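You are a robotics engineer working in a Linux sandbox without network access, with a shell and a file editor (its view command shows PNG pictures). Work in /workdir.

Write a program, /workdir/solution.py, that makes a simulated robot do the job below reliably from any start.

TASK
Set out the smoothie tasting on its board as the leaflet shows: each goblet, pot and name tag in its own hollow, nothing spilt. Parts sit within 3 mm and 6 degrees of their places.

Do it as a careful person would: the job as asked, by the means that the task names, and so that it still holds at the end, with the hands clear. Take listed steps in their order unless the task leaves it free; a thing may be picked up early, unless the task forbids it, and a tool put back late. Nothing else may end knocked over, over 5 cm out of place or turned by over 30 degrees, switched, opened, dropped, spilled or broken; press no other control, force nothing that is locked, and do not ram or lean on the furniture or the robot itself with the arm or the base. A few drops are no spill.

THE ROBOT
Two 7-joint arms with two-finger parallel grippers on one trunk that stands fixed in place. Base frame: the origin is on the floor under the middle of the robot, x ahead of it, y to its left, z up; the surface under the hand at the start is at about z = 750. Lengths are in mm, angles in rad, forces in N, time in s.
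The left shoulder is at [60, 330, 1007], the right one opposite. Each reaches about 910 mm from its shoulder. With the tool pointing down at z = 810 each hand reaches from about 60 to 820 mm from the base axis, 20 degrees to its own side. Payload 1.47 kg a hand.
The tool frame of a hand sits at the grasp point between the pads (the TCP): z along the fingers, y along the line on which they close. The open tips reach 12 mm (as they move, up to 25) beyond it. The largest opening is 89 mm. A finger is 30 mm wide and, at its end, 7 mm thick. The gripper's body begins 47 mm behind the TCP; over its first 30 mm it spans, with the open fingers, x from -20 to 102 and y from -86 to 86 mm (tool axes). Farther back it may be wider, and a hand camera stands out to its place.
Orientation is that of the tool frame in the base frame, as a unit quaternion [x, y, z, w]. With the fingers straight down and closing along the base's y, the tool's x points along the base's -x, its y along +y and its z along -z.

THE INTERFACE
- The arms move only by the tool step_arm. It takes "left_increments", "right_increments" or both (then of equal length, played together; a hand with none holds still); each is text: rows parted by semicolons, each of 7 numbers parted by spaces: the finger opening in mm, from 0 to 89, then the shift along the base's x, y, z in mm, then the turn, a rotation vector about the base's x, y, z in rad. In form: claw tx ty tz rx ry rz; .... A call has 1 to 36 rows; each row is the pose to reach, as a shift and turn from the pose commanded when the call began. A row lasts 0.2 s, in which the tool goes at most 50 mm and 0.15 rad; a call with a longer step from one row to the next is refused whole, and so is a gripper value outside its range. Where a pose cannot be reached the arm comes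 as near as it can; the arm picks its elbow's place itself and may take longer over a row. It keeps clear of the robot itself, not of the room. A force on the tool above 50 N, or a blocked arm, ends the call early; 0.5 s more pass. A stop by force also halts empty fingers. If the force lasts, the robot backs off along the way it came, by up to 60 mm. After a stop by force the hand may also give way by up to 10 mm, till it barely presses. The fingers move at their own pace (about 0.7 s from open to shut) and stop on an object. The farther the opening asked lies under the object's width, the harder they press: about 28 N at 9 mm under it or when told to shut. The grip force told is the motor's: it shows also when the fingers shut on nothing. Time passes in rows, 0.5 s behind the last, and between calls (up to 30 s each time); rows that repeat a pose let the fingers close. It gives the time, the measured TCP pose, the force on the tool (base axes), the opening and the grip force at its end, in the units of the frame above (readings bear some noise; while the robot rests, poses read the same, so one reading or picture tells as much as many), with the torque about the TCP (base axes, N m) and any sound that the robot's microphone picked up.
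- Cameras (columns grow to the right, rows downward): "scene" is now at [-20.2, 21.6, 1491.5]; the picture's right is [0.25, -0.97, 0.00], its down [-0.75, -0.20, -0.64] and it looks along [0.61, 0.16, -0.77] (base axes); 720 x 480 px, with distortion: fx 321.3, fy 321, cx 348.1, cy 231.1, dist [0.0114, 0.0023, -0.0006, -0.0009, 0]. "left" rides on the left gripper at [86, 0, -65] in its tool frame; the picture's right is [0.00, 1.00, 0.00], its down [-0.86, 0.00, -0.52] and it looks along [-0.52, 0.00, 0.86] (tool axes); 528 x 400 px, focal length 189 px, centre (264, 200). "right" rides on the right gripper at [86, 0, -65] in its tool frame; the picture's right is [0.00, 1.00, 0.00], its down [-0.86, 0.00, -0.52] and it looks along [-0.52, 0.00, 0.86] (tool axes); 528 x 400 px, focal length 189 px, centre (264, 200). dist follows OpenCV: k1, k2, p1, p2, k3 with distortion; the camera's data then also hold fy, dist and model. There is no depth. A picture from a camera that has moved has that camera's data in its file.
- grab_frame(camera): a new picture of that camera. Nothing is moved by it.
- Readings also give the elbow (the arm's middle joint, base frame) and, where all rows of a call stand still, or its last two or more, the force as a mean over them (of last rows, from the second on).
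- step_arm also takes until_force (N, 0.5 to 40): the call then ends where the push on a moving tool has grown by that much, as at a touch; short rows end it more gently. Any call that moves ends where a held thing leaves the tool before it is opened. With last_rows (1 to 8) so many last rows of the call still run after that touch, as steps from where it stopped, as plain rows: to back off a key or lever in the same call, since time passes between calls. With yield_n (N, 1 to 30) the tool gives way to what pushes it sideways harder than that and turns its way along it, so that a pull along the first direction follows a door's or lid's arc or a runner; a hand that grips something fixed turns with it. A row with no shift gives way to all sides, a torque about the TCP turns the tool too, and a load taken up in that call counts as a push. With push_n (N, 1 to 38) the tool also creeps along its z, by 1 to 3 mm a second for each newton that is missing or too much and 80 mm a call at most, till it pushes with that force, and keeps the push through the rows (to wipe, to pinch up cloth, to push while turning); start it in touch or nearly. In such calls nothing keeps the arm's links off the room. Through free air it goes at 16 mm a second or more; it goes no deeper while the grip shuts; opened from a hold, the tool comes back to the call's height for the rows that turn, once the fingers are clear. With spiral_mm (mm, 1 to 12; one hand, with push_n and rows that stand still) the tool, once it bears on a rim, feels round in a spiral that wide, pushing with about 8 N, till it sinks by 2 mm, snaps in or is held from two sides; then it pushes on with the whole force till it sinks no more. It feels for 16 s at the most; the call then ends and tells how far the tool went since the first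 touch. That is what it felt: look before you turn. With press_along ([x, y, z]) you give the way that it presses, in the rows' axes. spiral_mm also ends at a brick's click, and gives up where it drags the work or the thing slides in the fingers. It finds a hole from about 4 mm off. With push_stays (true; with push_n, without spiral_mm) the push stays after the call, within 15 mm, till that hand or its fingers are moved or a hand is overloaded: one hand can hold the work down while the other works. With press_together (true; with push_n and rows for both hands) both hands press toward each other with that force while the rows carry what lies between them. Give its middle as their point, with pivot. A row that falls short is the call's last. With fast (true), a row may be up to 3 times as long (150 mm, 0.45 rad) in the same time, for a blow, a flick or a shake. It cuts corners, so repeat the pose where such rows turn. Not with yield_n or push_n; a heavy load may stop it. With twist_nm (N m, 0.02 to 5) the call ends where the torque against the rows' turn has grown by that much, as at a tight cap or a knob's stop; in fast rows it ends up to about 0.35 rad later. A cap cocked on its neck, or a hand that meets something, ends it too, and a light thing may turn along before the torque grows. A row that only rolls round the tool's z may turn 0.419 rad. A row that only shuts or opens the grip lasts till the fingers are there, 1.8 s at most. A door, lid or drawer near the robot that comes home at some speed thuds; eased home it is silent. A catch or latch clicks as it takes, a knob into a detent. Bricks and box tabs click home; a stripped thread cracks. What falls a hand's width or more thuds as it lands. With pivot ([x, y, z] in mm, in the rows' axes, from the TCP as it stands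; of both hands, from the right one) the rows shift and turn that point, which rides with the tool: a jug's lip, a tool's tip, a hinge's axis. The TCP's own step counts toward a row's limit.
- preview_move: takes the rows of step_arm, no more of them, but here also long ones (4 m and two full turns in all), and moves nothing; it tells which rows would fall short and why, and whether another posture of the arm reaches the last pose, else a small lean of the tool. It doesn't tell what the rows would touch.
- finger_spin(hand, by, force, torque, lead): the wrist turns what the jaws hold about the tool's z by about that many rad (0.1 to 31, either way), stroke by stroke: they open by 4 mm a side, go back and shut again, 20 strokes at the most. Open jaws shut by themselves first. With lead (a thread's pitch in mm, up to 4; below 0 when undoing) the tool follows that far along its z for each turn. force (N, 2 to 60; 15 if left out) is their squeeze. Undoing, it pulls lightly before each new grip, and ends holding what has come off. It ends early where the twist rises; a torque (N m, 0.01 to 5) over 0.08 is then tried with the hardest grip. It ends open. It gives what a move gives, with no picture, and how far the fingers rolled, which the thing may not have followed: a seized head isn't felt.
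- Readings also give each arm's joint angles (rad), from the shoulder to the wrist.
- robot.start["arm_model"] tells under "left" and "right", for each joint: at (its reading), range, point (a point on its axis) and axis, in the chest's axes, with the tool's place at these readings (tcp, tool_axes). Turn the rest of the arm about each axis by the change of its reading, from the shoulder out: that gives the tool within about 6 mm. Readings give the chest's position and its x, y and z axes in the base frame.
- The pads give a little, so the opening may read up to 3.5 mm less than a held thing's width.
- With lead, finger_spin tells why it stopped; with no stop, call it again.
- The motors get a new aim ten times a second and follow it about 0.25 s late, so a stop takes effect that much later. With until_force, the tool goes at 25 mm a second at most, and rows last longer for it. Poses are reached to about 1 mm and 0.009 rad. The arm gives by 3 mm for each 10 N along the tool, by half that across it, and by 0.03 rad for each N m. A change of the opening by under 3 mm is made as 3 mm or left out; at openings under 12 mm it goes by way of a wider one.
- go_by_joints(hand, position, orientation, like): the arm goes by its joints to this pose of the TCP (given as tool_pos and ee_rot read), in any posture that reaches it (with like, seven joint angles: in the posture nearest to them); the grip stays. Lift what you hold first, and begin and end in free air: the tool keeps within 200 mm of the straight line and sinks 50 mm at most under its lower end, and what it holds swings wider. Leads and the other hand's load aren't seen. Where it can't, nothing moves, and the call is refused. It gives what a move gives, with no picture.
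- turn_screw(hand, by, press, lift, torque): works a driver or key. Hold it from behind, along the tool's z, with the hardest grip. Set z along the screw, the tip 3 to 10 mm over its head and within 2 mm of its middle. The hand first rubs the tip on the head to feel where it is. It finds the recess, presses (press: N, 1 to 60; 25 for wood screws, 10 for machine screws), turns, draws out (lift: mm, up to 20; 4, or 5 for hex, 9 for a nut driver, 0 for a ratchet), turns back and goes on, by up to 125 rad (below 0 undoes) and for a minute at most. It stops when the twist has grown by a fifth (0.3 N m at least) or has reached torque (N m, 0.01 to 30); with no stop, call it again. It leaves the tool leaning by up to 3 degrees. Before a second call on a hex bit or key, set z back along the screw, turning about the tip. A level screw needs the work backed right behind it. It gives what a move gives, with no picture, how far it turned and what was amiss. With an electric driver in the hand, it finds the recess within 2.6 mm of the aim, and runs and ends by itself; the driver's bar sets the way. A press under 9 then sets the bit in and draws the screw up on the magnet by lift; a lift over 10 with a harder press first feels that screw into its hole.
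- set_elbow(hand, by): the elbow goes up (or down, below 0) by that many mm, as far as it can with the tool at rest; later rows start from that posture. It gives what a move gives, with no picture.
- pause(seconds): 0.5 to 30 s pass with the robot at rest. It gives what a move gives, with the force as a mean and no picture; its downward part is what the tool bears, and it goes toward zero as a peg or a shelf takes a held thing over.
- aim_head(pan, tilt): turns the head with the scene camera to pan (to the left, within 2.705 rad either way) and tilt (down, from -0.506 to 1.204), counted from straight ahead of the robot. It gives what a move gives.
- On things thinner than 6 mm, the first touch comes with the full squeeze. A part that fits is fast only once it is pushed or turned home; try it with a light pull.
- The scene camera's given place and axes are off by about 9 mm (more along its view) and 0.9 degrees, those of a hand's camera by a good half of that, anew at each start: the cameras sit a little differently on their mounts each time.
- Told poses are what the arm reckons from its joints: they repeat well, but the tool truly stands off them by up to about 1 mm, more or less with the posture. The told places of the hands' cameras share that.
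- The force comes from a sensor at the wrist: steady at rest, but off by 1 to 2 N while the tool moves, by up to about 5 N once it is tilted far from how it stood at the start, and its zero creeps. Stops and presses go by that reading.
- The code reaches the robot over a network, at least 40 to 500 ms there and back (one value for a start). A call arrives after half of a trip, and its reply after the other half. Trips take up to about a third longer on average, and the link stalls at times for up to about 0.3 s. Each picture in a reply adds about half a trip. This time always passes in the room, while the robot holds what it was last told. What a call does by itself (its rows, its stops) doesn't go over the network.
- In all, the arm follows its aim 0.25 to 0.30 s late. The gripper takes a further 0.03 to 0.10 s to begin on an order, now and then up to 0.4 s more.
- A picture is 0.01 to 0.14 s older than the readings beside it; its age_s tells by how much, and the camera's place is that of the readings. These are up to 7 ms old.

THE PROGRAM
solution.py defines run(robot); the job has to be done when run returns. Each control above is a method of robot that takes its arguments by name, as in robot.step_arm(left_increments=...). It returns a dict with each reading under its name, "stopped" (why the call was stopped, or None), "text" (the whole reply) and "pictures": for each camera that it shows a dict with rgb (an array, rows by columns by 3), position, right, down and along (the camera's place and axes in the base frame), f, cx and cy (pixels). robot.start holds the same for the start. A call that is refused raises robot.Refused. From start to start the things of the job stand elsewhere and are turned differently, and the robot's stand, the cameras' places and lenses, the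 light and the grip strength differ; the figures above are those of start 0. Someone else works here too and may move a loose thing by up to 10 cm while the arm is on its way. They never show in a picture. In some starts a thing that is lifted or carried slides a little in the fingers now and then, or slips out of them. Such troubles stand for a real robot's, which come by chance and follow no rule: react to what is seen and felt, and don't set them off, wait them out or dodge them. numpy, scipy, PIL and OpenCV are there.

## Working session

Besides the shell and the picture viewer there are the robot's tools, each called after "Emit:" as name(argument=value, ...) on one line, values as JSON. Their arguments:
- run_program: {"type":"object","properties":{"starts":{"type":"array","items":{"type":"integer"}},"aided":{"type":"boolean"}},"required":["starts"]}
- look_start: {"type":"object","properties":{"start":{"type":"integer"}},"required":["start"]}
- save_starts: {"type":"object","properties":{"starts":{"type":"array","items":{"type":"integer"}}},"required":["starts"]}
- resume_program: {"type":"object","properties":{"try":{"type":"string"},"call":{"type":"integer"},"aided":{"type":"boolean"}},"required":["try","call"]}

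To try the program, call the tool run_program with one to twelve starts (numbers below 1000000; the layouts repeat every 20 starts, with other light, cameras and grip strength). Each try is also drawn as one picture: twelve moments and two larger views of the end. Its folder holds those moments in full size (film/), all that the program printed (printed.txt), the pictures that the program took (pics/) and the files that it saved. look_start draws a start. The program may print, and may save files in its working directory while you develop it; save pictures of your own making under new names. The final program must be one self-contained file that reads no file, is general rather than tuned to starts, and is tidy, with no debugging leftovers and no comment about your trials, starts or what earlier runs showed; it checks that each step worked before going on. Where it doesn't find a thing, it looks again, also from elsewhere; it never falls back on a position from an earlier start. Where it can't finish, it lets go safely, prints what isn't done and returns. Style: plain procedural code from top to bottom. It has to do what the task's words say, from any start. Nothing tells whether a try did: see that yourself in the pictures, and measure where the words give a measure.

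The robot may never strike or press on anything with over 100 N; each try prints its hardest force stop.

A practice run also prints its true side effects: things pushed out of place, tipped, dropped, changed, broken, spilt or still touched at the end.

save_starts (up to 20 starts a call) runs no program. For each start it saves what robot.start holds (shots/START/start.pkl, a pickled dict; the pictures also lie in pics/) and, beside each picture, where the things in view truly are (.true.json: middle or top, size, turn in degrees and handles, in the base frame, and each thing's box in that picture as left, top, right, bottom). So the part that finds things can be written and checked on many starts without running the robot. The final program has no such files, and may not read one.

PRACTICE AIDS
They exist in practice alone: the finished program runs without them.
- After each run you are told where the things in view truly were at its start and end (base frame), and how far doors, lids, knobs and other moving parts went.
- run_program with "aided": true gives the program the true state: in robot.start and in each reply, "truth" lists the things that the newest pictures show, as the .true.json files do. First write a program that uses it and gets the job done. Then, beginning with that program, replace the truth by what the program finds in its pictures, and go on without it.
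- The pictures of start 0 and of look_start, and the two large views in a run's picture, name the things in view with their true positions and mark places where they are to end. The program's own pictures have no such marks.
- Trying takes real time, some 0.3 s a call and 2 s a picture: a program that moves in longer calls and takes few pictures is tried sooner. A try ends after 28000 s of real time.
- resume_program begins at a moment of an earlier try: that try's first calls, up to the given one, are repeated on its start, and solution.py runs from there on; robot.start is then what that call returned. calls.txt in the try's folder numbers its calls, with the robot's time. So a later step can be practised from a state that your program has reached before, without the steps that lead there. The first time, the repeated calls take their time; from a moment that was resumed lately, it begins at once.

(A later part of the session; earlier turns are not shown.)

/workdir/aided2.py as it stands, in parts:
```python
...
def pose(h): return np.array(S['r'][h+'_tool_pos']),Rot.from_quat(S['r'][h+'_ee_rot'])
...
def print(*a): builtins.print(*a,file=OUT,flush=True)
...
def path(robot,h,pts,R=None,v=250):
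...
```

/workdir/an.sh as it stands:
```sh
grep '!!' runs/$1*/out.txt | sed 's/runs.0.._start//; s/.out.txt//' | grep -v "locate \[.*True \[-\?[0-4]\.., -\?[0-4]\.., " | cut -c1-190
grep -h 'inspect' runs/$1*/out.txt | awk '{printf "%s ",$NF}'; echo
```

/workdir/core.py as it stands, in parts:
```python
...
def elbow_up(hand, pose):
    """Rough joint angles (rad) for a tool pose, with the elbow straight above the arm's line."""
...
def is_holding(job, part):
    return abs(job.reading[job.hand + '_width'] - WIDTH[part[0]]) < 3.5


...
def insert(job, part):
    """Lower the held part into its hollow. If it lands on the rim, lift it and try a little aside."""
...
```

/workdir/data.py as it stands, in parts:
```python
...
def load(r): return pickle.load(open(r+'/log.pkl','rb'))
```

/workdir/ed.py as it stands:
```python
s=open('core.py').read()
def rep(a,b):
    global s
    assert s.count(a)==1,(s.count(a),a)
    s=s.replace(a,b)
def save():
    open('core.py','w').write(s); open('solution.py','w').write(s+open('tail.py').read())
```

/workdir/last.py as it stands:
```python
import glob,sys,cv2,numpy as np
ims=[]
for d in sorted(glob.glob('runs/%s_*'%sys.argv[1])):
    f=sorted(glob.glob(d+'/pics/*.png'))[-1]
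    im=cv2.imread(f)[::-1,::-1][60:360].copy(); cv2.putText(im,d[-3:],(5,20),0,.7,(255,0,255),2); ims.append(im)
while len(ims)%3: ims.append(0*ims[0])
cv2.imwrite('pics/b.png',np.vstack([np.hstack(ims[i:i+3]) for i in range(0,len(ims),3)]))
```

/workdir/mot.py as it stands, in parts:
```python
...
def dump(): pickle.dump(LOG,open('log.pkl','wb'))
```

Emit:
run_program(starts=[300,301,302,303,304,305,306,307,308,309])

```text
start 300: the program ran to its end; ended at 420 s after 300 calls; force stops 0; side effects: none; picture: runs/023_start300/film.png
truly, at the start (base frame, mm): tasting board middle [496.0, 219.0, 761.0], turned -90.0 degrees; red-stemmed goblet middle [664.0, 544.0, 806.0], turned -90.0 degrees; date pot middle [574.0, -109.0, 769.0], turned -90.0 degrees; date name tag middle [670.0, -16.0, 776.0], turned -90.0 degrees; blue-stemmed goblet middle [549.0, 454.0, 806.0], turned -90.0 degrees; sesame pot middle [702.0, -109.0, 769.0], turned -90.0 degrees; sesame name tag middle [508.0, -16.0, 776.0], turned -90.0 degrees; green-stemmed goblet middle [664.0, 454.0, 806.0], turned -90.0 degrees; mango pot middle [510.0, -109.0, 769.0], turned -90.0 degrees; mango name tag middle [616.0, -16.0, 776.0], turned -90.0 degrees; yellow-stemmed goblet middle [549.0, 544.0, 806.0], turned -90.0 degrees; berry pot middle [638.0, -109.0, 769.0], turned -90.0 degrees; berry name tag middle [562.0, -16.0, 776.0], turned -90.0 degrees; garnish tray middle [606.0, -61.0, 757.0], turned -90.0 degrees; goblet tray middle [606.0, 499.0, 756.0], turned -90.0 degrees
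truly, at the end (base frame, mm): tasting board middle [496.0, 219.0, 761.0], turned -90.0 degrees; red-stemmed goblet middle [546.0, 324.0, 815.0], turned -90.0 degrees; date pot middle [480.0, 324.0, 778.0], turned -91.0 degrees; date name tag middle [431.0, 324.0, 785.0], turned -90.0 degrees; blue-stemmed goblet middle [546.0, 254.0, 815.0], turned -90.0 degrees; sesame pot middle [479.0, 254.0, 778.0], turned -109.0 degrees; sesame name tag middle [432.0, 253.0, 785.0], turned -90.0 degrees; green-stemmed goblet middle [546.0, 185.0, 815.0], turned -89.0 degrees; mango pot middle [480.0, 184.0, 778.0], turned -89.0 degrees; mango name tag middle [432.0, 183.0, 785.0], turned -90.0 degrees; yellow-stemmed goblet middle [547.0, 113.0, 815.0], turned -88.0 degrees; berry pot middle [481.0, 114.0, 778.0], turned -90.0 degrees; berry name tag middle [432.0, 114.0, 785.0], turned -90.0 degrees; goblet tray middle [606.0, 499.0, 756.0], turned -90.0 degrees
The tasting is set out.

start 301: the program ran to its end; ended at 426 s after 303 calls; force stops 0; side effects: none; picture: runs/023_start301/film.png
truly, at the start (base frame, mm): tasting board middle [388.0, 17.0, 761.0], turned -88.0 degrees; red-stemmed goblet middle [563.0, 344.0, 806.0], turned -90.0 degrees; date pot middle [474.0, -309.0, 769.0], turned -90.0 degrees; date name tag middle [570.0, -216.0, 776.0], turned -90.0 degrees; blue-stemmed goblet middle [448.0, 254.0, 806.0], turned -90.0 degrees; sesame pot middle [602.0, -309.0, 769.0], turned -90.0 degrees; sesame name tag middle [408.0, -216.0, 776.0], turned -90.0 degrees; green-stemmed goblet middle [563.0, 254.0, 806.0], turned -90.0 degrees; mango pot middle [410.0, -309.0, 769.0], turned -90.0 degrees; mango name tag middle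 [516.0, -216.0, 776.0], turned -90.0 degrees; yellow-stemmed goblet middle [448.0, 344.0, 806.0], turned -90.0 degrees; berry pot middle [538.0, -309.0, 769.0], turned -90.0 degrees; berry name tag middle [462.0, -216.0, 776.0], turned -90.0 degrees; garnish tray middle [506.0, -261.0, 757.0], turned -90.0 degrees; goblet tray middle [506.0, 299.0, 756.0], turned -90.0 degrees; smoothie tasting leaflet middle [756.0, 19.0, 883.0], turned -90.0 degrees
truly, at the end (base frame, mm): tasting board middle [388.0, 17.0, 761.0], turned -88.0 degrees; red-stemmed goblet middle [435.0, 124.0, 815.0], turned -87.0 degrees; date pot middle [368.0, 122.0, 778.0], turned -88.0 degrees; date name tag middle [320.0, 119.0, 785.0], turned -87.0 degrees; blue-stemmed goblet middle [436.0, 53.0, 815.0], turned -88.0 degrees; sesame pot middle [371.0, 52.0, 778.0], turned -87.0 degrees; sesame name tag middle [322.0, 50.0, 785.0], turned -87.0 degrees; green-stemmed goblet middle [439.0, -17.0, 815.0], turned -88.0 degrees; mango pot middle [373.0, -18.0, 778.0], turned -88.0 degrees; mango name tag middle [326.0, -20.0, 785.0], turned -87.0 degrees; yellow-stemmed goblet middle [442.0, -86.0, 815.0], turned -87.0 degrees; berry pot middle [376.0, -88.0, 778.0], turned -65.0 degrees; berry name tag middle [329.0, -90.0, 785.0], turned -88.0 degrees; goblet tray middle [506.0, 299.0, 756.0], turned -90.0 degrees; garnish tray middle [506.0, -261.0, 757.0], turned -90.0 degrees
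The tasting is set out.

start 302: the program ran to its end; ended at 515 s after 295 calls; force stops 0; side effects: none; picture: runs/023_start302/film.png
truly, at the start (base frame, mm): tasting board middle [396.0, 119.0, 761.0], turned -90.0 degrees; red-stemmed goblet middle [564.0, 444.0, 806.0], turned -90.0 degrees; date pot middle [474.0, -209.0, 769.0], turned -90.0 degrees; date name tag middle [570.0, -116.0, 776.0], turned -90.0 degrees; blue-stemmed goblet middle [449.0, 354.0, 806.0], turned -90.0 degrees; sesame pot middle [602.0, -209.0, 769.0], turned -90.0 degrees; sesame name tag middle [408.0, -116.0, 776.0], turned -90.0 degrees; green-stemmed goblet middle [564.0, 354.0, 806.0], turned -90.0 degrees; mango pot middle [410.0, -209.0, 769.0], turned -90.0 degrees; mango name tag middle [516.0, -116.0, 776.0], turned -90.0 degrees; yellow-stemmed goblet middle [449.0, 444.0, 806.0], turned -90.0 degrees; berry pot middle [538.0, -209.0, 769.0], turned -90.0 degrees; berry name tag middle [462.0, -116.0, 776.0], turned -90.0 degrees; garnish tray middle [506.0, -161.0, 757.0], turned -90.0 degrees
truly, at the end (base frame, mm): tasting board middle [396.0, 119.0, 761.0], turned -90.0 degrees; red-stemmed goblet middle [446.0, 224.0, 815.0], turned -90.0 degrees; date pot middle [380.0, 224.0, 778.0], turned -90.0 degrees; date name tag middle [331.0, 224.0, 785.0], turned -90.0 degrees; blue-stemmed goblet middle [446.0, 153.0, 815.0], turned -90.0 degrees; sesame pot middle [380.0, 154.0, 778.0], turned -90.0 degrees; sesame name tag middle [331.0, 154.0, 785.0], turned -91.0 degrees; green-stemmed goblet middle [447.0, 84.0, 815.0], turned -90.0 degrees; mango pot middle [380.0, 84.0, 778.0], turned -90.0 degrees; mango name tag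 middle [332.0, 84.0, 785.0], turned -90.0 degrees; yellow-stemmed goblet middle [446.0, 13.0, 815.0], turned -90.0 degrees; berry pot middle [380.0, 14.0, 778.0], turned -90.0 degrees; berry name tag middle [332.0, 14.0, 785.0], turned -90.0 degrees; goblet tray middle [506.0, 399.0, 756.0], turned -90.0 degrees; garnish tray middle [506.0, -161.0, 757.0], turned -90.0 degrees
The tasting is set out.

start 303: the program ran to its end; ended at 450 s after 303 calls; force stops 0; side effects: none; picture: runs/023_start303/film.png
truly, at the start (base frame, mm): tasting board middle [496.0, 69.0, 761.0], turned -90.0 degrees; red-stemmed goblet middle [664.0, 394.0, 806.0], turned -90.0 degrees; date pot middle [574.0, -259.0, 769.0], turned -90.0 degrees; date name tag middle [670.0, -166.0, 776.0], turned -90.0 degrees; blue-stemmed goblet middle [549.0, 304.0, 806.0], turned -90.0 degrees; sesame pot middle [702.0, -259.0, 769.0], turned -90.0 degrees; sesame name tag middle [508.0, -166.0, 776.0], turned -90.0 degrees; green-stemmed goblet middle [664.0, 304.0, 806.0], turned -90.0 degrees; mango pot middle [510.0, -259.0, 769.0], turned -90.0 degrees; mango name tag middle [616.0, -166.0, 776.0], turned -90.0 degrees; yellow-stemmed goblet middle [549.0, 394.0, 806.0], turned -90.0 degrees; berry pot middle [638.0, -259.0, 769.0], turned -90.0 degrees; berry name tag middle [562.0, -166.0, 776.0], turned -90.0 degrees; garnish tray middle [606.0, -211.0, 757.0], turned -90.0 degrees
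truly, at the end (base frame, mm): tasting board middle [496.0, 69.0, 761.0], turned -90.0 degrees; red-stemmed goblet middle [546.0, 174.0, 815.0], turned -90.0 degrees; date pot middle [480.0, 174.0, 778.0], turned -90.0 degrees; date name tag middle [432.0, 174.0, 785.0], turned -90.0 degrees; blue-stemmed goblet middle [546.0, 103.0, 815.0], turned -90.0 degrees; sesame pot middle [480.0, 104.0, 778.0], turned -89.0 degrees; sesame name tag middle [432.0, 104.0, 785.0], turned -90.0 degrees; green-stemmed goblet middle [546.0, 34.0, 815.0], turned -90.0 degrees; mango pot middle [480.0, 34.0, 778.0], turned -90.0 degrees; mango name tag middle [432.0, 34.0, 785.0], turned -90.0 degrees; yellow-stemmed goblet middle [546.0, -36.0, 815.0], turned -90.0 degrees; berry pot middle [481.0, -36.0, 778.0], turned -90.0 degrees; berry name tag middle [432.0, -36.0, 785.0], turned -90.0 degrees; goblet tray middle [606.0, 349.0, 756.0], turned -90.0 degrees
The tasting is set out.

start 304: the program ran to its end; ended at 425 s after 301 calls; force stops 0; side effects: none; picture: runs/023_start304/film.png
truly, at the start (base frame, mm): tasting board middle [496.0, 19.0, 761.0], turned -90.0 degrees; red-stemmed goblet middle [663.0, 344.0, 806.0], turned -90.0 degrees; date pot middle [574.0, -309.0, 769.0], turned -90.0 degrees; date name tag middle [670.0, -216.0, 776.0], turned -90.0 degrees; blue-stemmed goblet middle [548.0, 254.0, 806.0], turned -90.0 degrees; sesame pot middle [702.0, -309.0, 769.0], turned -90.0 degrees; sesame name tag middle [508.0, -216.0, 776.0], turned -90.0 degrees; green-stemmed goblet middle [663.0, 254.0, 806.0], turned -90.0 degrees; mango pot middle [510.0, -309.0, 769.0], turned -90.0 degrees; mango name tag middle [616.0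, -216.0, 776.0], turned -90.0 degrees; yellow-stemmed goblet middle [548.0, 344.0, 806.0], turned -90.0 degrees; berry pot middle [638.0, -309.0, 769.0], turned -90.0 degrees; berry name tag middle [562.0, -216.0, 776.0], turned -90.0 degrees; goblet tray middle [606.0, 299.0, 756.0], turned -90.0 degrees; garnish tray middle [606.0, -261.0, 757.0], turned -90.0 degrees; smoothie tasting leaflet middle [856.0, 19.0, 883.0], turned -90.0 degrees
truly, at the end (base frame, mm): tasting board middle [496.0, 19.0, 761.0], turned -90.0 degrees; red-stemmed goblet middle [546.0, 124.0, 815.0], turned -87.0 degrees; date pot middle [481.0, 124.0, 778.0], turned -90.0 degrees; date name tag middle [432.0, 125.0, 785.0], turned -90.0 degrees; blue-stemmed goblet middle [546.0, 54.0, 815.0], turned -90.0 degrees; sesame pot middle [480.0, 54.0, 778.0], turned -90.0 degrees; sesame name tag middle [432.0, 54.0, 785.0], turned -90.0 degrees; green-stemmed goblet middle [546.0, -16.0, 815.0], turned -90.0 degrees; mango pot middle [481.0, -16.0, 778.0], turned -90.0 degrees; mango name tag middle [432.0, -16.0, 785.0], turned -91.0 degrees; yellow-stemmed goblet middle [546.0, -86.0, 815.0], turned -90.0 degrees; berry pot middle [481.0, -86.0, 778.0], turned -90.0 degrees; berry name tag middle [433.0, -85.0, 785.0], turned -90.0 degrees; goblet tray middle [606.0, 299.0, 756.0], turned -90.0 degrees; garnish tray middle [606.0, -261.0, 757.0], turned -90.0 degrees
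The tasting is set out.

start 305: the program ran to its end; ended at 392 s after 309 calls; force stops 0; side effects: none; picture: runs/023_start305/film.png
truly, at the start (base frame, mm): tasting board middle [546.0, 69.0, 761.0], turned -90.0 degrees; red-stemmed goblet middle [714.0, 394.0, 806.0], turned -90.0 degrees; date pot middle [624.0, -259.0, 769.0], turned -90.0 degrees; date name tag middle [720.0, -166.0, 776.0], turned -90.0 degrees; blue-stemmed goblet middle [599.0, 304.0, 806.0], turned -90.0 degrees; sesame pot middle [752.0, -259.0, 769.0], turned -90.0 degrees; sesame name tag middle [558.0, -166.0, 776.0], turned -90.0 degrees; green-stemmed goblet middle [714.0, 304.0, 806.0], turned -90.0 degrees; mango pot middle [560.0, -259.0, 769.0], turned -90.0 degrees; mango name tag middle [666.0, -166.0, 776.0], turned -90.0 degrees; yellow-stemmed goblet middle [599.0, 394.0, 806.0], turned -90.0 degrees; berry pot middle [688.0, -259.0, 769.0], turned -90.0 degrees; berry name tag middle [612.0, -166.0, 776.0], turned -90.0 degrees; garnish tray middle [656.0, -211.0, 757.0], turned -90.0 degrees; goblet tray middle [656.0, 349.0, 756.0], turned -90.0 degrees
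truly, at the end (base frame, mm): tasting board middle [546.0, 69.0, 761.0], turned -90.0 degrees; red-stemmed goblet middle [596.0, 174.0, 815.0], turned -90.0 degrees; date pot middle [531.0, 174.0, 778.0], turned -90.0 degrees; date name tag middle [482.0, 174.0, 785.0], turned -90.0 degrees; blue-stemmed goblet middle [596.0, 104.0, 815.0], turned -90.0 degrees; sesame pot middle [531.0, 104.0, 778.0], turned -90.0 degrees; sesame name tag middle [482.0, 104.0, 785.0], turned -90.0 degrees; green-stemmed goblet middle [596.0, 34.0, 815.0], turned -89.0 degrees; mango pot middle [530.0, 33.0, 778.0], turned -90.0 degrees; mango name tag middle [481.0, 34.0, 785.0], turned -91.0 degrees; yellow-stemmed goblet middle [596.0, -37.0, 815.0], turned -90.0 degrees; berry pot middle [531.0, -36.0, 778.0], turned -90.0 degrees; berry name tag middle [482.0, -36.0, 785.0], turned -90.0 degrees; goblet tray middle [656.0, 349.0, 756.0], turned -90.0 degrees
The tasting is set out.

start 306: the program ran to its end; ended at 479 s after 297 calls; force stops 0; side effects: none; picture: runs/023_start306/film.png
truly, at the start (base frame, mm): tasting board middle [546.0, 169.0, 761.0], turned -90.0 degrees; red-stemmed goblet middle [714.0, 494.0, 806.0], turned -90.0 degrees; date pot middle [624.0, -159.0, 769.0], turned -90.0 degrees; date name tag middle [720.0, -66.0, 776.0], turned -90.0 degrees; blue-stemmed goblet middle [599.0, 404.0, 806.0], turned -90.0 degrees; sesame pot middle [752.0, -159.0, 769.0], turned -90.0 degrees; sesame name tag middle [558.0, -66.0, 776.0], turned -90.0 degrees; green-stemmed goblet middle [714.0, 404.0, 806.0], turned -90.0 degrees; mango pot middle [560.0, -159.0, 769.0], turned -90.0 degrees; mango name tag middle [666.0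, -66.0, 776.0], turned -90.0 degrees; yellow-stemmed goblet middle [599.0, 494.0, 806.0], turned -90.0 degrees; berry pot middle [688.0, -159.0, 769.0], turned -90.0 degrees; berry name tag middle [612.0, -66.0, 776.0], turned -90.0 degrees; garnish tray middle [656.0, -111.0, 757.0], turned -90.0 degrees
truly, at the end (base frame, mm): tasting board middle [546.0, 169.0, 761.0], turned -90.0 degrees; red-stemmed goblet middle [596.0, 274.0, 815.0], turned -90.0 degrees; date pot middle [529.0, 273.0, 778.0], turned -93.0 degrees; date name tag middle [482.0, 274.0, 785.0], turned -91.0 degrees; blue-stemmed goblet middle [596.0, 204.0, 815.0], turned -90.0 degrees; sesame pot middle [530.0, 204.0, 778.0], turned -90.0 degrees; sesame name tag middle [483.0, 204.0, 785.0], turned -90.0 degrees; green-stemmed goblet middle [596.0, 134.0, 815.0], turned -90.0 degrees; mango pot middle [530.0, 134.0, 778.0], turned -90.0 degrees; mango name tag middle [483.0, 134.0, 785.0], turned -90.0 degrees; yellow-stemmed goblet middle [596.0, 63.0, 815.0], turned -90.0 degrees; berry pot middle [530.0, 63.0, 778.0], turned -90.0 degrees; berry name tag middle [482.0, 64.0, 785.0], turned -90.0 degrees; goblet tray middle [656.0, 449.0, 756.0], turned -90.0 degrees
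The tasting is set out.

start 307: the program ran to its end; ended at 448 s after 297 calls; force stops 0; side effects: none; picture: runs/023_start307/film.png
truly, at the start (base frame, mm): tasting board middle [496.0, 119.0, 761.0], turned -90.0 degrees; red-stemmed goblet middle [664.0, 444.0, 806.0], turned -90.0 degrees; date pot middle [574.0, -209.0, 769.0], turned -90.0 degrees; date name tag middle [670.0, -116.0, 776.0], turned -90.0 degrees; blue-stemmed goblet middle [549.0, 354.0, 806.0], turned -90.0 degrees; sesame pot middle [702.0, -209.0, 769.0], turned -90.0 degrees; sesame name tag middle [508.0, -116.0, 776.0], turned -90.0 degrees; green-stemmed goblet middle [664.0, 354.0, 806.0], turned -90.0 degrees; mango pot middle [510.0, -209.0, 769.0], turned -90.0 degrees; mango name tag middle [616.0, -116.0, 776.0], turned -90.0 degrees; yellow-stemmed goblet middle [549.0, 444.0, 806.0], turned -90.0 degrees; berry pot middle [638.0, -209.0, 769.0], turned -90.0 degrees; berry name tag middle [562.0, -116.0, 776.0], turned -90.0 degrees; garnish tray middle [606.0, -161.0, 757.0], turned -90.0 degrees; goblet tray middle [606.0, 399.0, 756.0], turned -90.0 degrees
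truly, at the end (base frame, mm): tasting board middle [496.0, 119.0, 761.0], turned -90.0 degrees; red-stemmed goblet middle [546.0, 223.0, 815.0], turned -90.0 degrees; date pot middle [480.0, 224.0, 778.0], turned -90.0 degrees; date name tag middle [432.0, 224.0, 785.0], turned -90.0 degrees; blue-stemmed goblet middle [546.0, 154.0, 815.0], turned -90.0 degrees; sesame pot middle [479.0, 154.0, 778.0], turned -89.0 degrees; sesame name tag middle [431.0, 154.0, 785.0], turned -90.0 degrees; green-stemmed goblet middle [546.0, 83.0, 815.0], turned -90.0 degrees; mango pot middle [480.0, 84.0, 778.0], turned -89.0 degrees; mango name tag middle [432.0, 84.0, 785.0], turned -90.0 degrees; yellow-stemmed goblet middle [546.0, 14.0, 815.0], turned -90.0 degrees; berry pot middle [480.0, 14.0, 778.0], turned -90.0 degrees; berry name tag middle [431.0, 14.0, 785.0], turned -90.0 degrees; goblet tray middle [606.0, 399.0, 756.0], turned -90.0 degrees
The tasting is set out.

start 308: the program ran to its end; ended at 375 s after 303 calls; force stops 0; side effects: none; picture: runs/023_start308/film.png
truly, at the start (base frame, mm): tasting board middle [546.0, 69.0, 761.0], turned -90.0 degrees; red-stemmed goblet middle [714.0, 394.0, 806.0], turned -90.0 degrees; date pot middle [624.0, -259.0, 769.0], turned -90.0 degrees; date name tag middle [720.0, -166.0, 776.0], turned -90.0 degrees; blue-stemmed goblet middle [599.0, 304.0, 806.0], turned -90.0 degrees; sesame pot middle [752.0, -259.0, 769.0], turned -90.0 degrees; sesame name tag middle [558.0, -166.0, 776.0], turned -90.0 degrees; green-stemmed goblet middle [714.0, 304.0, 806.0], turned -90.0 degrees; mango pot middle [560.0, -259.0, 769.0], turned -90.0 degrees; mango name tag middle [666.0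, -166.0, 776.0], turned -90.0 degrees; yellow-stemmed goblet middle [599.0, 394.0, 806.0], turned -90.0 degrees; berry pot middle [688.0, -259.0, 769.0], turned -90.0 degrees; berry name tag middle [612.0, -166.0, 776.0], turned -90.0 degrees; garnish tray middle [656.0, -211.0, 757.0], turned -90.0 degrees; goblet tray middle [656.0, 349.0, 756.0], turned -90.0 degrees
truly, at the end (base frame, mm): tasting board middle [546.0, 69.0, 761.0], turned -90.0 degrees; red-stemmed goblet middle [596.0, 174.0, 815.0], turned -90.0 degrees; date pot middle [530.0, 174.0, 778.0], turned -90.0 degrees; date name tag middle [482.0, 174.0, 785.0], turned -90.0 degrees; blue-stemmed goblet middle [596.0, 103.0, 815.0], turned -90.0 degrees; sesame pot middle [530.0, 104.0, 778.0], turned -90.0 degrees; sesame name tag middle [482.0, 104.0, 785.0], turned -90.0 degrees; green-stemmed goblet middle [596.0, 34.0, 815.0], turned -90.0 degrees; mango pot middle [530.0, 34.0, 778.0], turned -90.0 degrees; mango name tag middle [482.0, 34.0, 785.0], turned -90.0 degrees; yellow-stemmed goblet middle [596.0, -36.0, 815.0], turned -90.0 degrees; berry pot middle [530.0, -35.0, 778.0], turned -89.0 degrees; berry name tag middle [482.0, -36.0, 785.0], turned -90.0 degrees; goblet tray middle [656.0, 349.0, 756.0], turned -90.0 degrees
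The tasting is set out.

start 309: the program ran to its end; ended at 397 s after 309 calls; force stops 0; side effects: none; picture: runs/023_start309/film.png
truly, at the start (base frame, mm): tasting board middle [446.0, 69.0, 761.0], turned -90.0 degrees; red-stemmed goblet middle [614.0, 394.0, 806.0], turned -90.0 degrees; date pot middle [524.0, -259.0, 769.0], turned -90.0 degrees; date name tag middle [620.0, -166.0, 776.0], turned -90.0 degrees; blue-stemmed goblet middle [499.0, 304.0, 806.0], turned -90.0 degrees; sesame pot middle [652.0, -259.0, 769.0], turned -90.0 degrees; sesame name tag middle [458.0, -166.0, 776.0], turned -90.0 degrees; green-stemmed goblet middle [614.0, 304.0, 806.0], turned -90.0 degrees; mango pot middle [460.0, -259.0, 769.0], turned -90.0 degrees; mango name tag middle [566.0, -166.0, 776.0], turned -90.0 degrees; yellow-stemmed goblet middle [499.0, 394.0, 806.0], turned -90.0 degrees; berry pot middle [588.0, -259.0, 769.0], turned -90.0 degrees; berry name tag middle [512.0, -166.0, 776.0], turned -90.0 degrees; garnish tray middle [556.0, -211.0, 757.0], turned -90.0 degrees; goblet tray middle [556.0, 349.0, 756.0], turned -90.0 degrees
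truly, at the end (base frame, mm): tasting board middle [446.0, 69.0, 761.0], turned -90.0 degrees; red-stemmed goblet middle [496.0, 173.0, 815.0], turned -90.0 degrees; date pot middle [429.0, 174.0, 778.0], turned -89.0 degrees; date name tag middle [382.0, 174.0, 785.0], turned -90.0 degrees; blue-stemmed goblet middle [495.0, 103.0, 815.0], turned -90.0 degrees; sesame pot middle [430.0, 105.0, 778.0], turned -90.0 degrees; sesame name tag middle [381.0, 104.0, 785.0], turned -90.0 degrees; green-stemmed goblet middle [496.0, 34.0, 815.0], turned -90.0 degrees; mango pot middle [430.0, 34.0, 778.0], turned -90.0 degrees; mango name tag middle [382.0, 34.0, 785.0], turned -90.0 degrees; yellow-stemmed goblet middle [495.0, -37.0, 815.0], turned -90.0 degrees; berry pot middle [430.0, -36.0, 778.0], turned -90.0 degrees; berry name tag middle [381.0, -36.0, 785.0], turned -90.0 degrees; goblet tray middle [556.0, 349.0, 756.0], turned -90.0 degrees; garnish tray middle [556.0, -212.0, 757.0], turned -90.0 degrees
The tasting is set out.
```

```bash
cd /workdir; python3 last.py 023; cp pics/b.png pics/b_last.png; cat mm.py; python3 - <<'EOF'
import glob,json,numpy as np
for d in ('023_start300','023_start301'):
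    print(d)
    out=[]
    for f in sorted(glob.glob(f'/workdir/runs/{d}/pics/*.json')):
        j=json.load(open(f)); n=f.split('/')[-1][:-5]
        if 'position' not in j or not 105<int(n[:3])<210: continue
        r=np.array(j['right']); out.append('%s%s(%d,%d,%d|%d)'%(n[:3],n[4],*j['position'],np.degrees(np.arctan2(-r[0],r[1]))))
    print(' '.join(out))
EOF
```

```text
import sys,cv2,numpy as np,glob,json
d=sys.argv[1]; ims=[]
for n in sys.argv[2].split(','):
    f=glob.glob(f'runs/{d}/pics/{int(n):03d}_*.png')[0]; im=cv2.imread(f)[::-1,::-1].copy(); cv2.putText(im,n,(5,20),0,.7,(255,0,255),2); ims.append(im)
    j=json.load(open(f[:-3]+'json')); print(n,j['position'],j['along'])
while len(ims)%3: ims.append(0*ims[0])
cv2.imwrite('pics/b.png',np.vstack([np.hstack(ims[i:i+3]) for i in range(0,len(ims),3)]))
023_start300
108l(534,97,978|82) 112l(532,428,1039|82) 115l(537,458,969|82) 117l(537,457,969|82) 119l(536,458,894|82) 124l(533,28,1025|82) 126l(533,28,922|82) 129l(533,29,924|82) 131l(533,29,923|82) 133l(534,29,904|82) 136l(533,29,979|82) 141l(458,-124,1015|7) 143l(489,-123,894|7) 145l(488,-121,895|7) 148l(487,-121,856|7) 152l(394,311,924|7) 155l(394,312,885|7) 157l(394,312,865|7) 160l(394,312,903|7) 165r(573,-92,998|-7) 167r(601,-94,880|-7) 172r(553,-101,998|7) 174r(583,-98,880|7) 176r(583,-98,880|7) 178r(583,-97,841|7) 183r(381,266,908|-7) 185r(380,266,871|-7) 187r(382,268,872|-7) 189r(380,267,872|-7) 191r(381,267,853|-7) 194r(380,267,891|-7) 199r(394,-94,1014|-7) 201r(424,-97,892|-7) 203r(423,-97,893|-7) 205r(423,-97,855|-7)
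023_start301
108l(430,-100,979|84) 113l(432,232,1038|82) 115l(437,259,969|82) 117l(437,260,969|82) 120l(437,260,894|82) 125l(435,-170,1026|84) 127l(434,-168,923|84) 129l(434,-168,924|84) 131l(434,-169,923|84) 134l(435,-169,903|84) 137l(434,-169,979|84) 142r(360,-294,1013|-7) 144r(390,-299,893|-7) 146r(391,-298,893|-7) 148r(390,-298,856|-7) 153r(282,129,923|-5) 155r(283,127,885|-4) 157r(281,129,884|-5) 160r(282,129,864|-5) 163r(281,129,902|-5) 167r(487,-296,1014|-7) 170r(517,-298,893|-7) 172r(517,-300,894|-7) 174r(517,-299,855|-7) 179r(285,58,923|-5) 181r(285,58,885|-5) 183r(286,58,885|-5) 185r(286,59,865|-5) 188r(285,58,902|-5) 193r(295,-295,1014|-7) 195r(326,-298,892|-7) 197r(326,-298,894|-7) 199r(325,-298,854|-7) 204r(288,-11,922|-5) 206r(288,-11,883|-5) 208r(288,-11,863|-5)
```

View /workdir/pics/b_last.png

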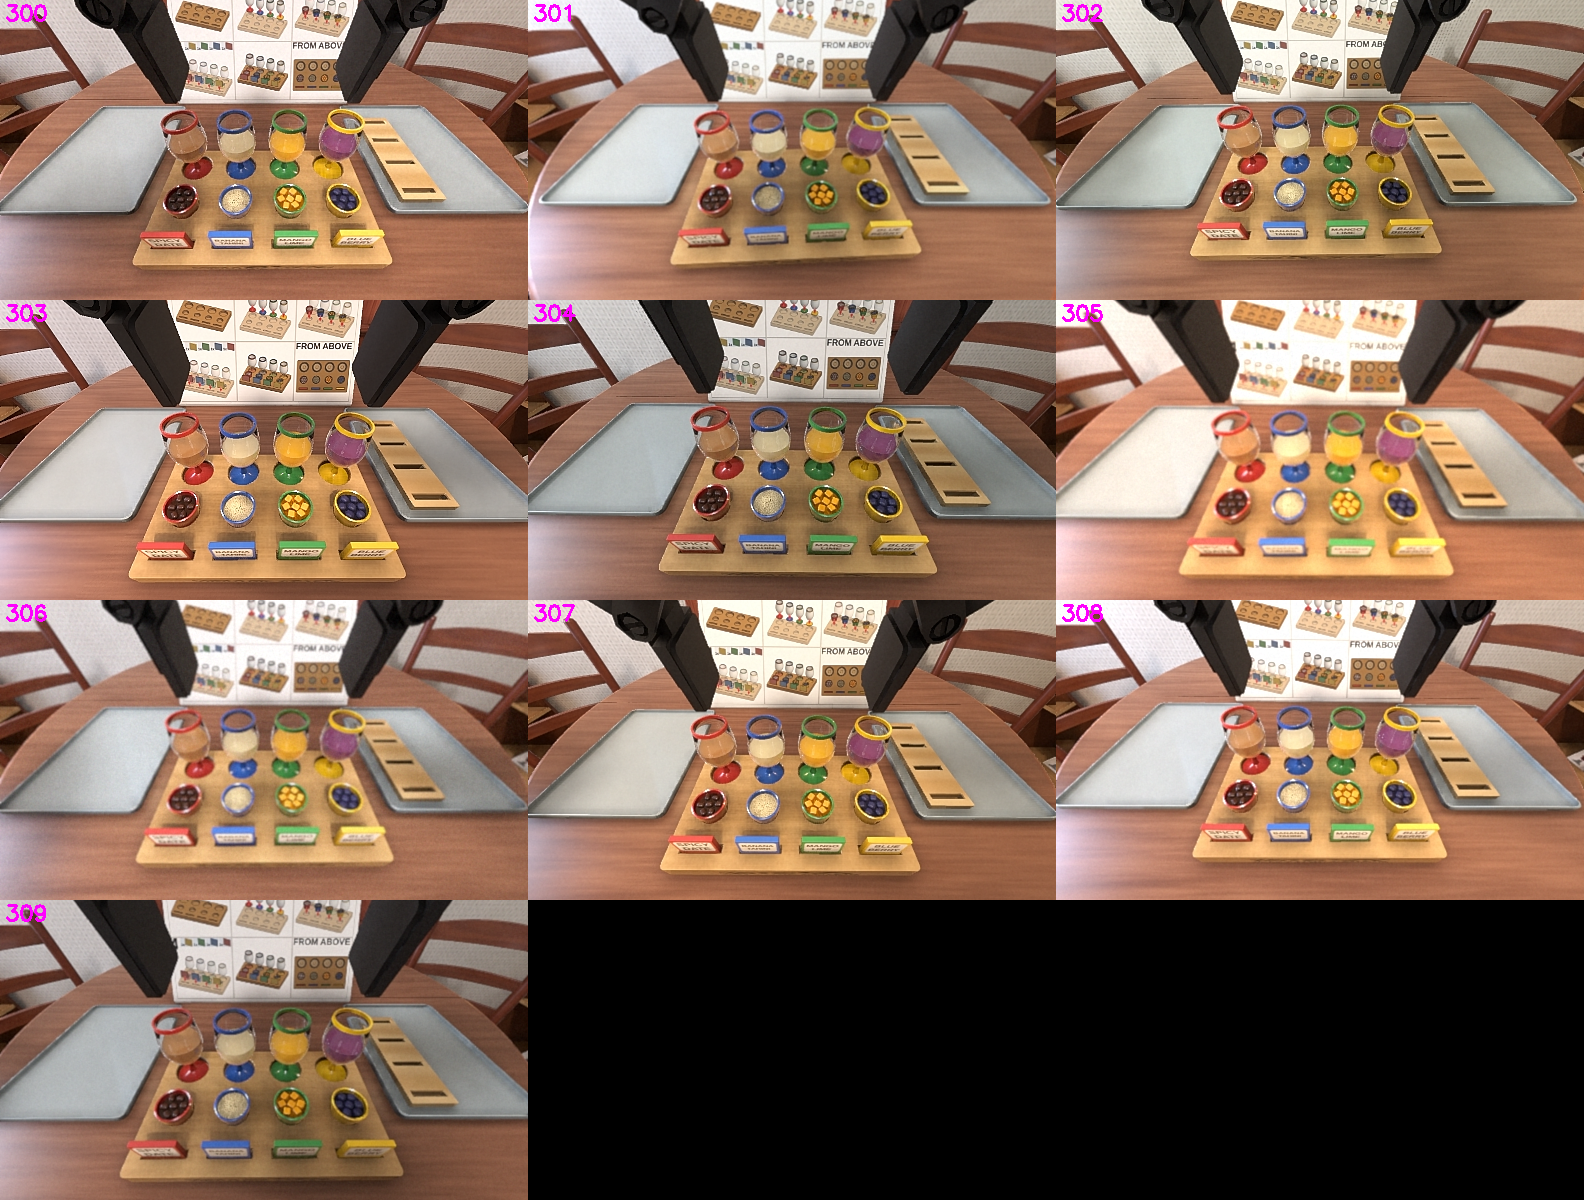

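```bash
cd /workdir; python3 - <<'EOF'
import glob,json,numpy as np
for d in ('023_start301',):
    out=[]
    for f in sorted(glob.glob(f'/workdir/runs/{d}/pics/*.json')):
        j=json.load(open(f)); n=f.split('/')[-1][:-5]
        if 'position' not in j or not 205<int(n[:3])<245: continue
        r=np.array(j['right']); out.append('%s%s(%d,%d,%d|%d)'%(n[:3],n[4],*j['position'],np.degrees(np.arctan2(-r[0],r[1]))))
    print(' '.join(out))
EOF
python3 mm.py 023_start300 165,167,172 >/dev/null; cp pics/b.png pics/c1.png
N=$(ls runs/023_start301/pics/*.png | sed 's/.*\///; s/_.*//' | awk '$1>211' | head -3 | tr '\n' ',' | sed 's/,$//'); python3 mm.py 023_start301 $N > /dev/null; python3 -c "
import cv2,numpy as np
cv2.imwrite('pics/b.png',np.vstack([cv2.imread('pics/c1.png'),cv2.imread('pics/b.png')]))"
```

```text
206r(288,-11,883|-5) 208r(288,-11,863|-5) 211r(288,-11,901|-5) 216r(425,-295,1013|-7) 218r(454,-298,893|-7) 222r(424,-294,1014|-7) 225r(394,-286,893|-7) 227r(395,-285,893|-7) 229r(396,-285,855|-7) 233r(291,-80,924|-5) 235r(291,-80,884|-5) 238r(292,-80,864|-5) 241r(291,-80,902|-5)
```

View /workdir/pics/b.png

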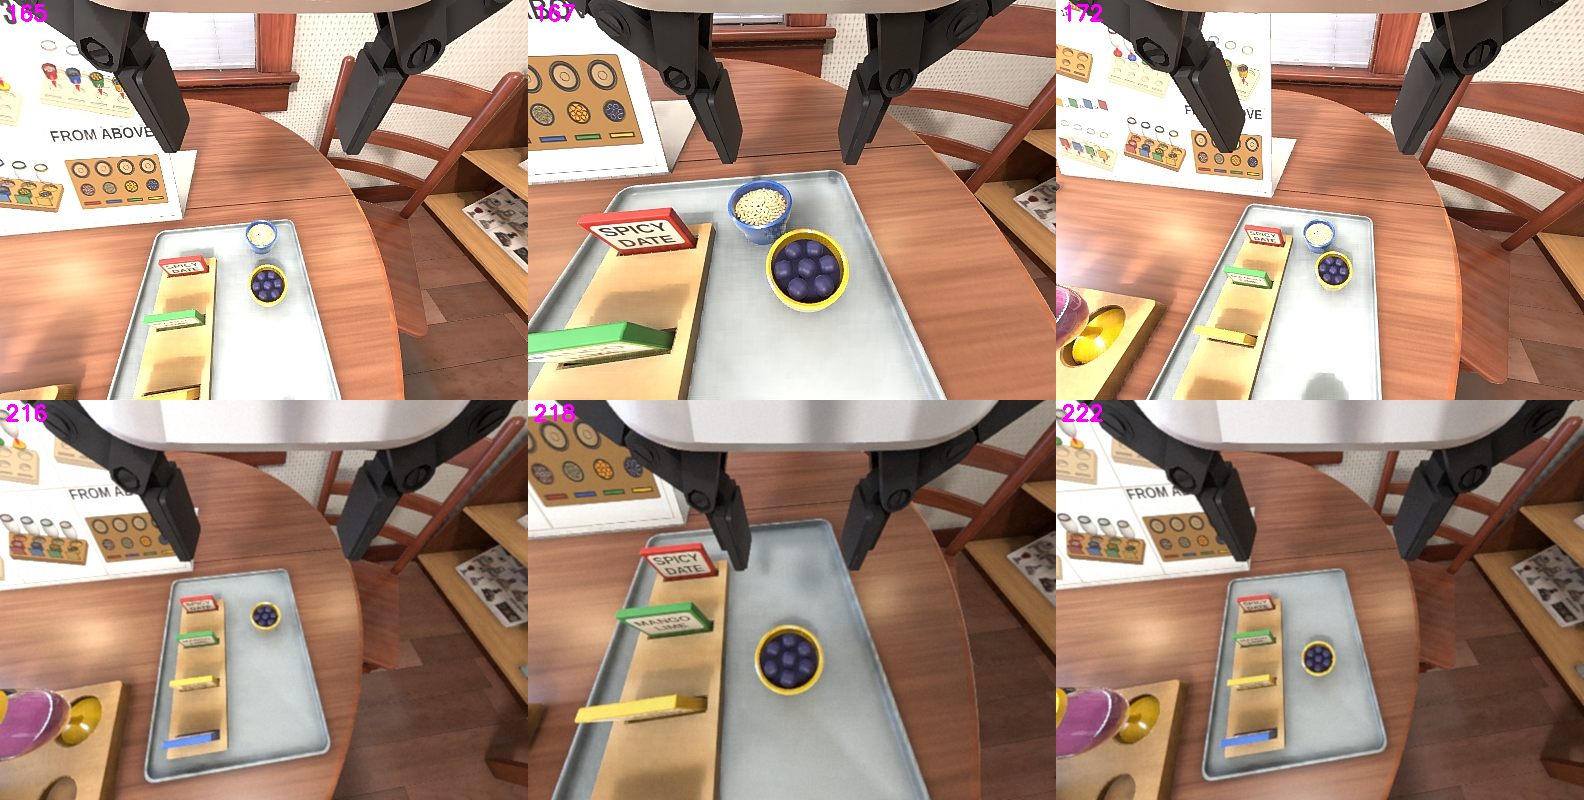

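```bash
cd /workdir; ls runs/*/out.txt | wc -l; grep -n 'failed carry\|failed line_up\|failed insert' runs/*/out.txt | sed 's/runs.//; s/.out.txt//' | cut -c1-120 | head -50; echo; grep -c 'FAILED' runs/*/out.txt | grep -v ':0' | sed 's/runs.//; s/.out.txt//' | tr '\n' ' '; sed -n '612p;717p' core.py
```

```text
91
013_start123:12:34 t60 !! failed carry 0.0
014_start149:26:59 t84 !! failed carry 40.0
014_start149:27:60 t85 !! failed carry 0.0
014_start157:56:115 t164 !! failed line_up 50.7
014_start157:57:115 t164 !! failed insert 50.7
015_start160:36:76 t106 !! failed carry 0.0
015_start171:12:34 t57 !! failed carry 17.9
015_start171:13:34 t57 !! failed carry 17.9
018_start165:25:57 t90 !! failed carry 0.0

012_start11:4 015_start171:3     boxes = [([0, 0, 2], [15, opening / 2 + 10, 22]), ([0, 0, -34], [18, opening / 2 + 22, 14]), ([41, 0, -97], [61, 86, 50])]
        if not (glide(job, at_level(target, max(target[2, 3], tool(job)[2, 3])), target, speed=120) and is_holding(job, part)):
```

```bash
cd /workdir; for a in 013_start123:34 014_start149:59 015_start160:76 015_start171:34 018_start165:57; do d=${a%:*}; n=${a#*:}; echo "== $d"; awk -v n=$n '$1>=n-4 && $1<=n+14' runs/$d/out.txt | cut -c1-170 | head -9; sed -n "$((n-2)),$((n+1))p" runs/$d/calls.txt | tr '\n' ';'; echo; done
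```

```text
== 013_start123
30 t52    locate ['pick', 'stayed'] ('goblet', 'red') True [-0.4, 1.5, 0.8] [1.49]
32 t56    locate ['pick', 'stayed'] ('goblet', 'red') True [-0.3, 0.7, 0.6] [1.09]
34 t60 !! STOP ['set_out', 'carry'] stopped in row 5 (left hand): the held thing left the tool; the commanded pose is now the measured one
34 t60 !! failed carry 0.0
34 t60    plan ('left', 0, 0, 71)
38 t64    locate ['scan'] ('goblet', 'red') True [-0.0, 2.1, 0.7] [1.5]
38 t64    plan ('left', 0, 0, 71)
40 t66    locate ['pick', 'stayed'] ('goblet', 'red') True [0.1, 1.7, 0.9] [1.51]
42 t68    locate ['pick', 'stayed'] ('goblet', 'red') True [0.2, 1.4, 0.8] [1.54]
32 56.3 s grab_frame;33 58.1 s step_arm;34 59.8 s step_arm;35 61.1 s step_arm;
== 014_start149
55 t77    locate ['pick', 'stayed'] ('goblet', 'blue') True [-0.8, 0.3, 1.0] [1.43]
57 t81    locate ['pick', 'stayed'] ('goblet', 'blue') True [-1.0, -0.0, 1.0] [1.17]
59 t84 !! STOP ['set_out', 'carry'] stopped in row 5 (left hand): the held thing left the tool; the commanded pose is now the measured one
59 t84 !! failed carry 40.0
60 t85 !! failed carry 0.0
62 t88 !! put back
65 t91 !! inspect [('goblet', 'blue'), ('goblet', 'green'), ('goblet', 'yellow'), ('pot', 'red'), ('pot', 'blue'), ('pot', 'green'), ('pot', 'yellow'), ('tag', 'red'), ('
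65 t91    plan ('left', 0, 0, 71)
67 t94    locate ['scan'] ('goblet', 'blue') True [-0.6, 0.5, 0.6] [1.27]
57 81.0 s grab_frame;58 82.6 s step_arm;59 84.1 s step_arm;60 85.1 s step_arm;
== 015_start160
72 t99    locate ['pick', 'stayed'] ('goblet', 'green') True [-0.6, 0.4, 1.1] [1.47]
74 t103    locate ['pick', 'stayed'] ('goblet', 'green') True [-0.5, 0.4, 1.0] [1.22]
76 t106 !! STOP ['set_out', 'carry'] stopped in row 6 (left hand): the held thing left the tool; the commanded pose is now the measured one
76 t106 !! failed carry 0.0
76 t106    plan ('left', 0, 0, 71)
79 t109    locate ['scan'] ('goblet', 'green') True [0.0, 0.8, 0.8] [1.31]
79 t109    plan ('left', 0, 0, 71)
81 t111    locate ['pick', 'stayed'] ('goblet', 'green') True [-0.0, 0.5, 1.0] [1.44]
83 t112    locate ['pick', 'stayed'] ('goblet', 'green') True [-0.1, 0.6, 1.1] [1.45]
74 102.9 s grab_frame;75 104.5 s step_arm;76 106.2 s step_arm;77 107.1 s go_by_joints;
== 015_start171
30 t49    locate ['pick', 'stayed'] ('goblet', 'red') True [-1.0, 0.6, 0.8] [1.49]
32 t53    locate ['pick', 'stayed'] ('goblet', 'red') True [-0.9, 0.3, 1.5] [0.99]
34 t57 !! STOP ['set_out', 'carry'] stopped in row 6 (left hand): the held thing left the tool; the commanded pose is now the measured one
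34 t57 !! failed carry 17.9
34 t57 !! failed carry 17.9
38 t66 !! put back
42 t71 !! inspect [('goblet', 'red'), ('goblet', 'blue'), ('goblet', 'green'), ('goblet', 'yellow'), ('pot', 'red'), ('pot', 'blue'), ('pot', 'green'), ('pot', 'yellow'),
42 t71    plan ('left', 0, 0, 71)
44 t74 !! locate ['scan'] ('goblet', 'red') False None [0.35]
32 53.2 s grab_frame;33 54.9 s step_arm;34 56.7 s step_arm;35 59.0 s step_arm;
== 018_start165
53 t82    locate ['pick', 'stayed'] ('goblet', 'blue') True [-0.8, -0.3, 0.7] [1.33]
55 t86    locate ['pick', 'stayed'] ('goblet', 'blue') True [-1.1, -0.7, 0.8] [1.25]
57 t90 !! STOP ['set_out', 'carry'] stopped in row 8 (left hand): the held thing left the tool; the commanded pose is now the measured one
57 t90 !! failed carry 0.0
58 t92    plan ('left', 0, 0, 71)
62 t96    locate ['scan'] ('goblet', 'blue') True [-0.3, -0.9, 0.7] [1.31]
62 t96    plan ('left', 0, 0, 71)
64 t98    locate ['pick', 'stayed'] ('goblet', 'blue') True [-0.3, -0.6, 0.7] [1.34]
66 t99    locate ['pick', 'stayed'] ('goblet', 'blue') True [-0.3, -0.6, 0.7] [1.33]
55 86.5 s grab_frame;56 88.3 s step_arm;57 90.5 s step_arm;58 91.6 s step_arm;
```

```bash
cd /workdir; awk '{ if (length($0)>120) print NR": "$0 }' core.py
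```

```text
418:         changes = [(0, 0, 6, 0, 0, 0), (0, 0, -6, 0, 0, 0), (0, 0, -12, 0, 0, 0), (0, 0, 0, 0, 8, 0), (0, 0, 0, 0, -8, 0)]
518:         job.reading = job.robot.go_by_joints(hand=job.hand, position=pose[:3, 3].tolist(), like=elbow_up(job.hand, pose),
546:         poses = [pointing_down([job.board[0, 3] + ahead + dx, job.board[1, 3], z], yaw, lean) for dx, z, yaw, lean in spots]
612:     boxes = [([0, 0, 2], [15, opening / 2 + 10, 22]), ([0, 0, -34], [18, opening / 2 + 22, 14]), ([41, 0, -97], [61, 86, 50])]
717:         if not (glide(job, at_level(target, max(target[2, 3], tool(job)[2, 3])), target, speed=120) and is_holding(job, part)):
```

```bash
cd /workdir; cat > /tmp/e.py <<'EOF'
import sys; sys.path.insert(0,'/workdir')
from ed import *
rep('''(0, 0, -12, 0, 0, 0), (0, 0, 0, 0, 8, 0),''','''(0, 0, -12, 0, 0, 0),
                   (0, 0, 0, 0, 8, 0),''')
rep('''        job.reading = job.robot.go_by_joints(hand=job.hand, position=pose[:3, 3].tolist(), like=elbow_up(job.hand, pose),
                                             orientation=''','''        job.reading = job.robot.go_by_joints(
            hand=job.hand, position=pose[:3, 3].tolist(), like=elbow_up(job.hand, pose),
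            orientation=''')
rep('''z], yaw, lean) for dx, z, yaw, lean in spots]''','''z], yaw, lean)
                 for dx, z, yaw, lean in spots]''')
rep('''10, 22]), ([0, 0, -34], [18, opening / 2 + 22, 14]), ([41''','''10, 22]),
             ([0, 0, -34], [18, opening / 2 + 22, 14]),
             ([41''')
rep('''target, speed=120) and is_holding(job, part)):''','''target, speed=120)
                and is_holding(job, part)):''')
save()
EOF
python3 /tmp/e.py; cp core.py solution.py; python3 -c "
import ast
print('same syntax tree:',ast.dump(ast.parse(open('solution.py').read()))==ast.dump(ast.parse(open('core_v5.py').read())))"; md5sum solution.py
```

```text
same syntax tree: True
7570594e8fbf18b6845dafc99c08c386  solution.py
```

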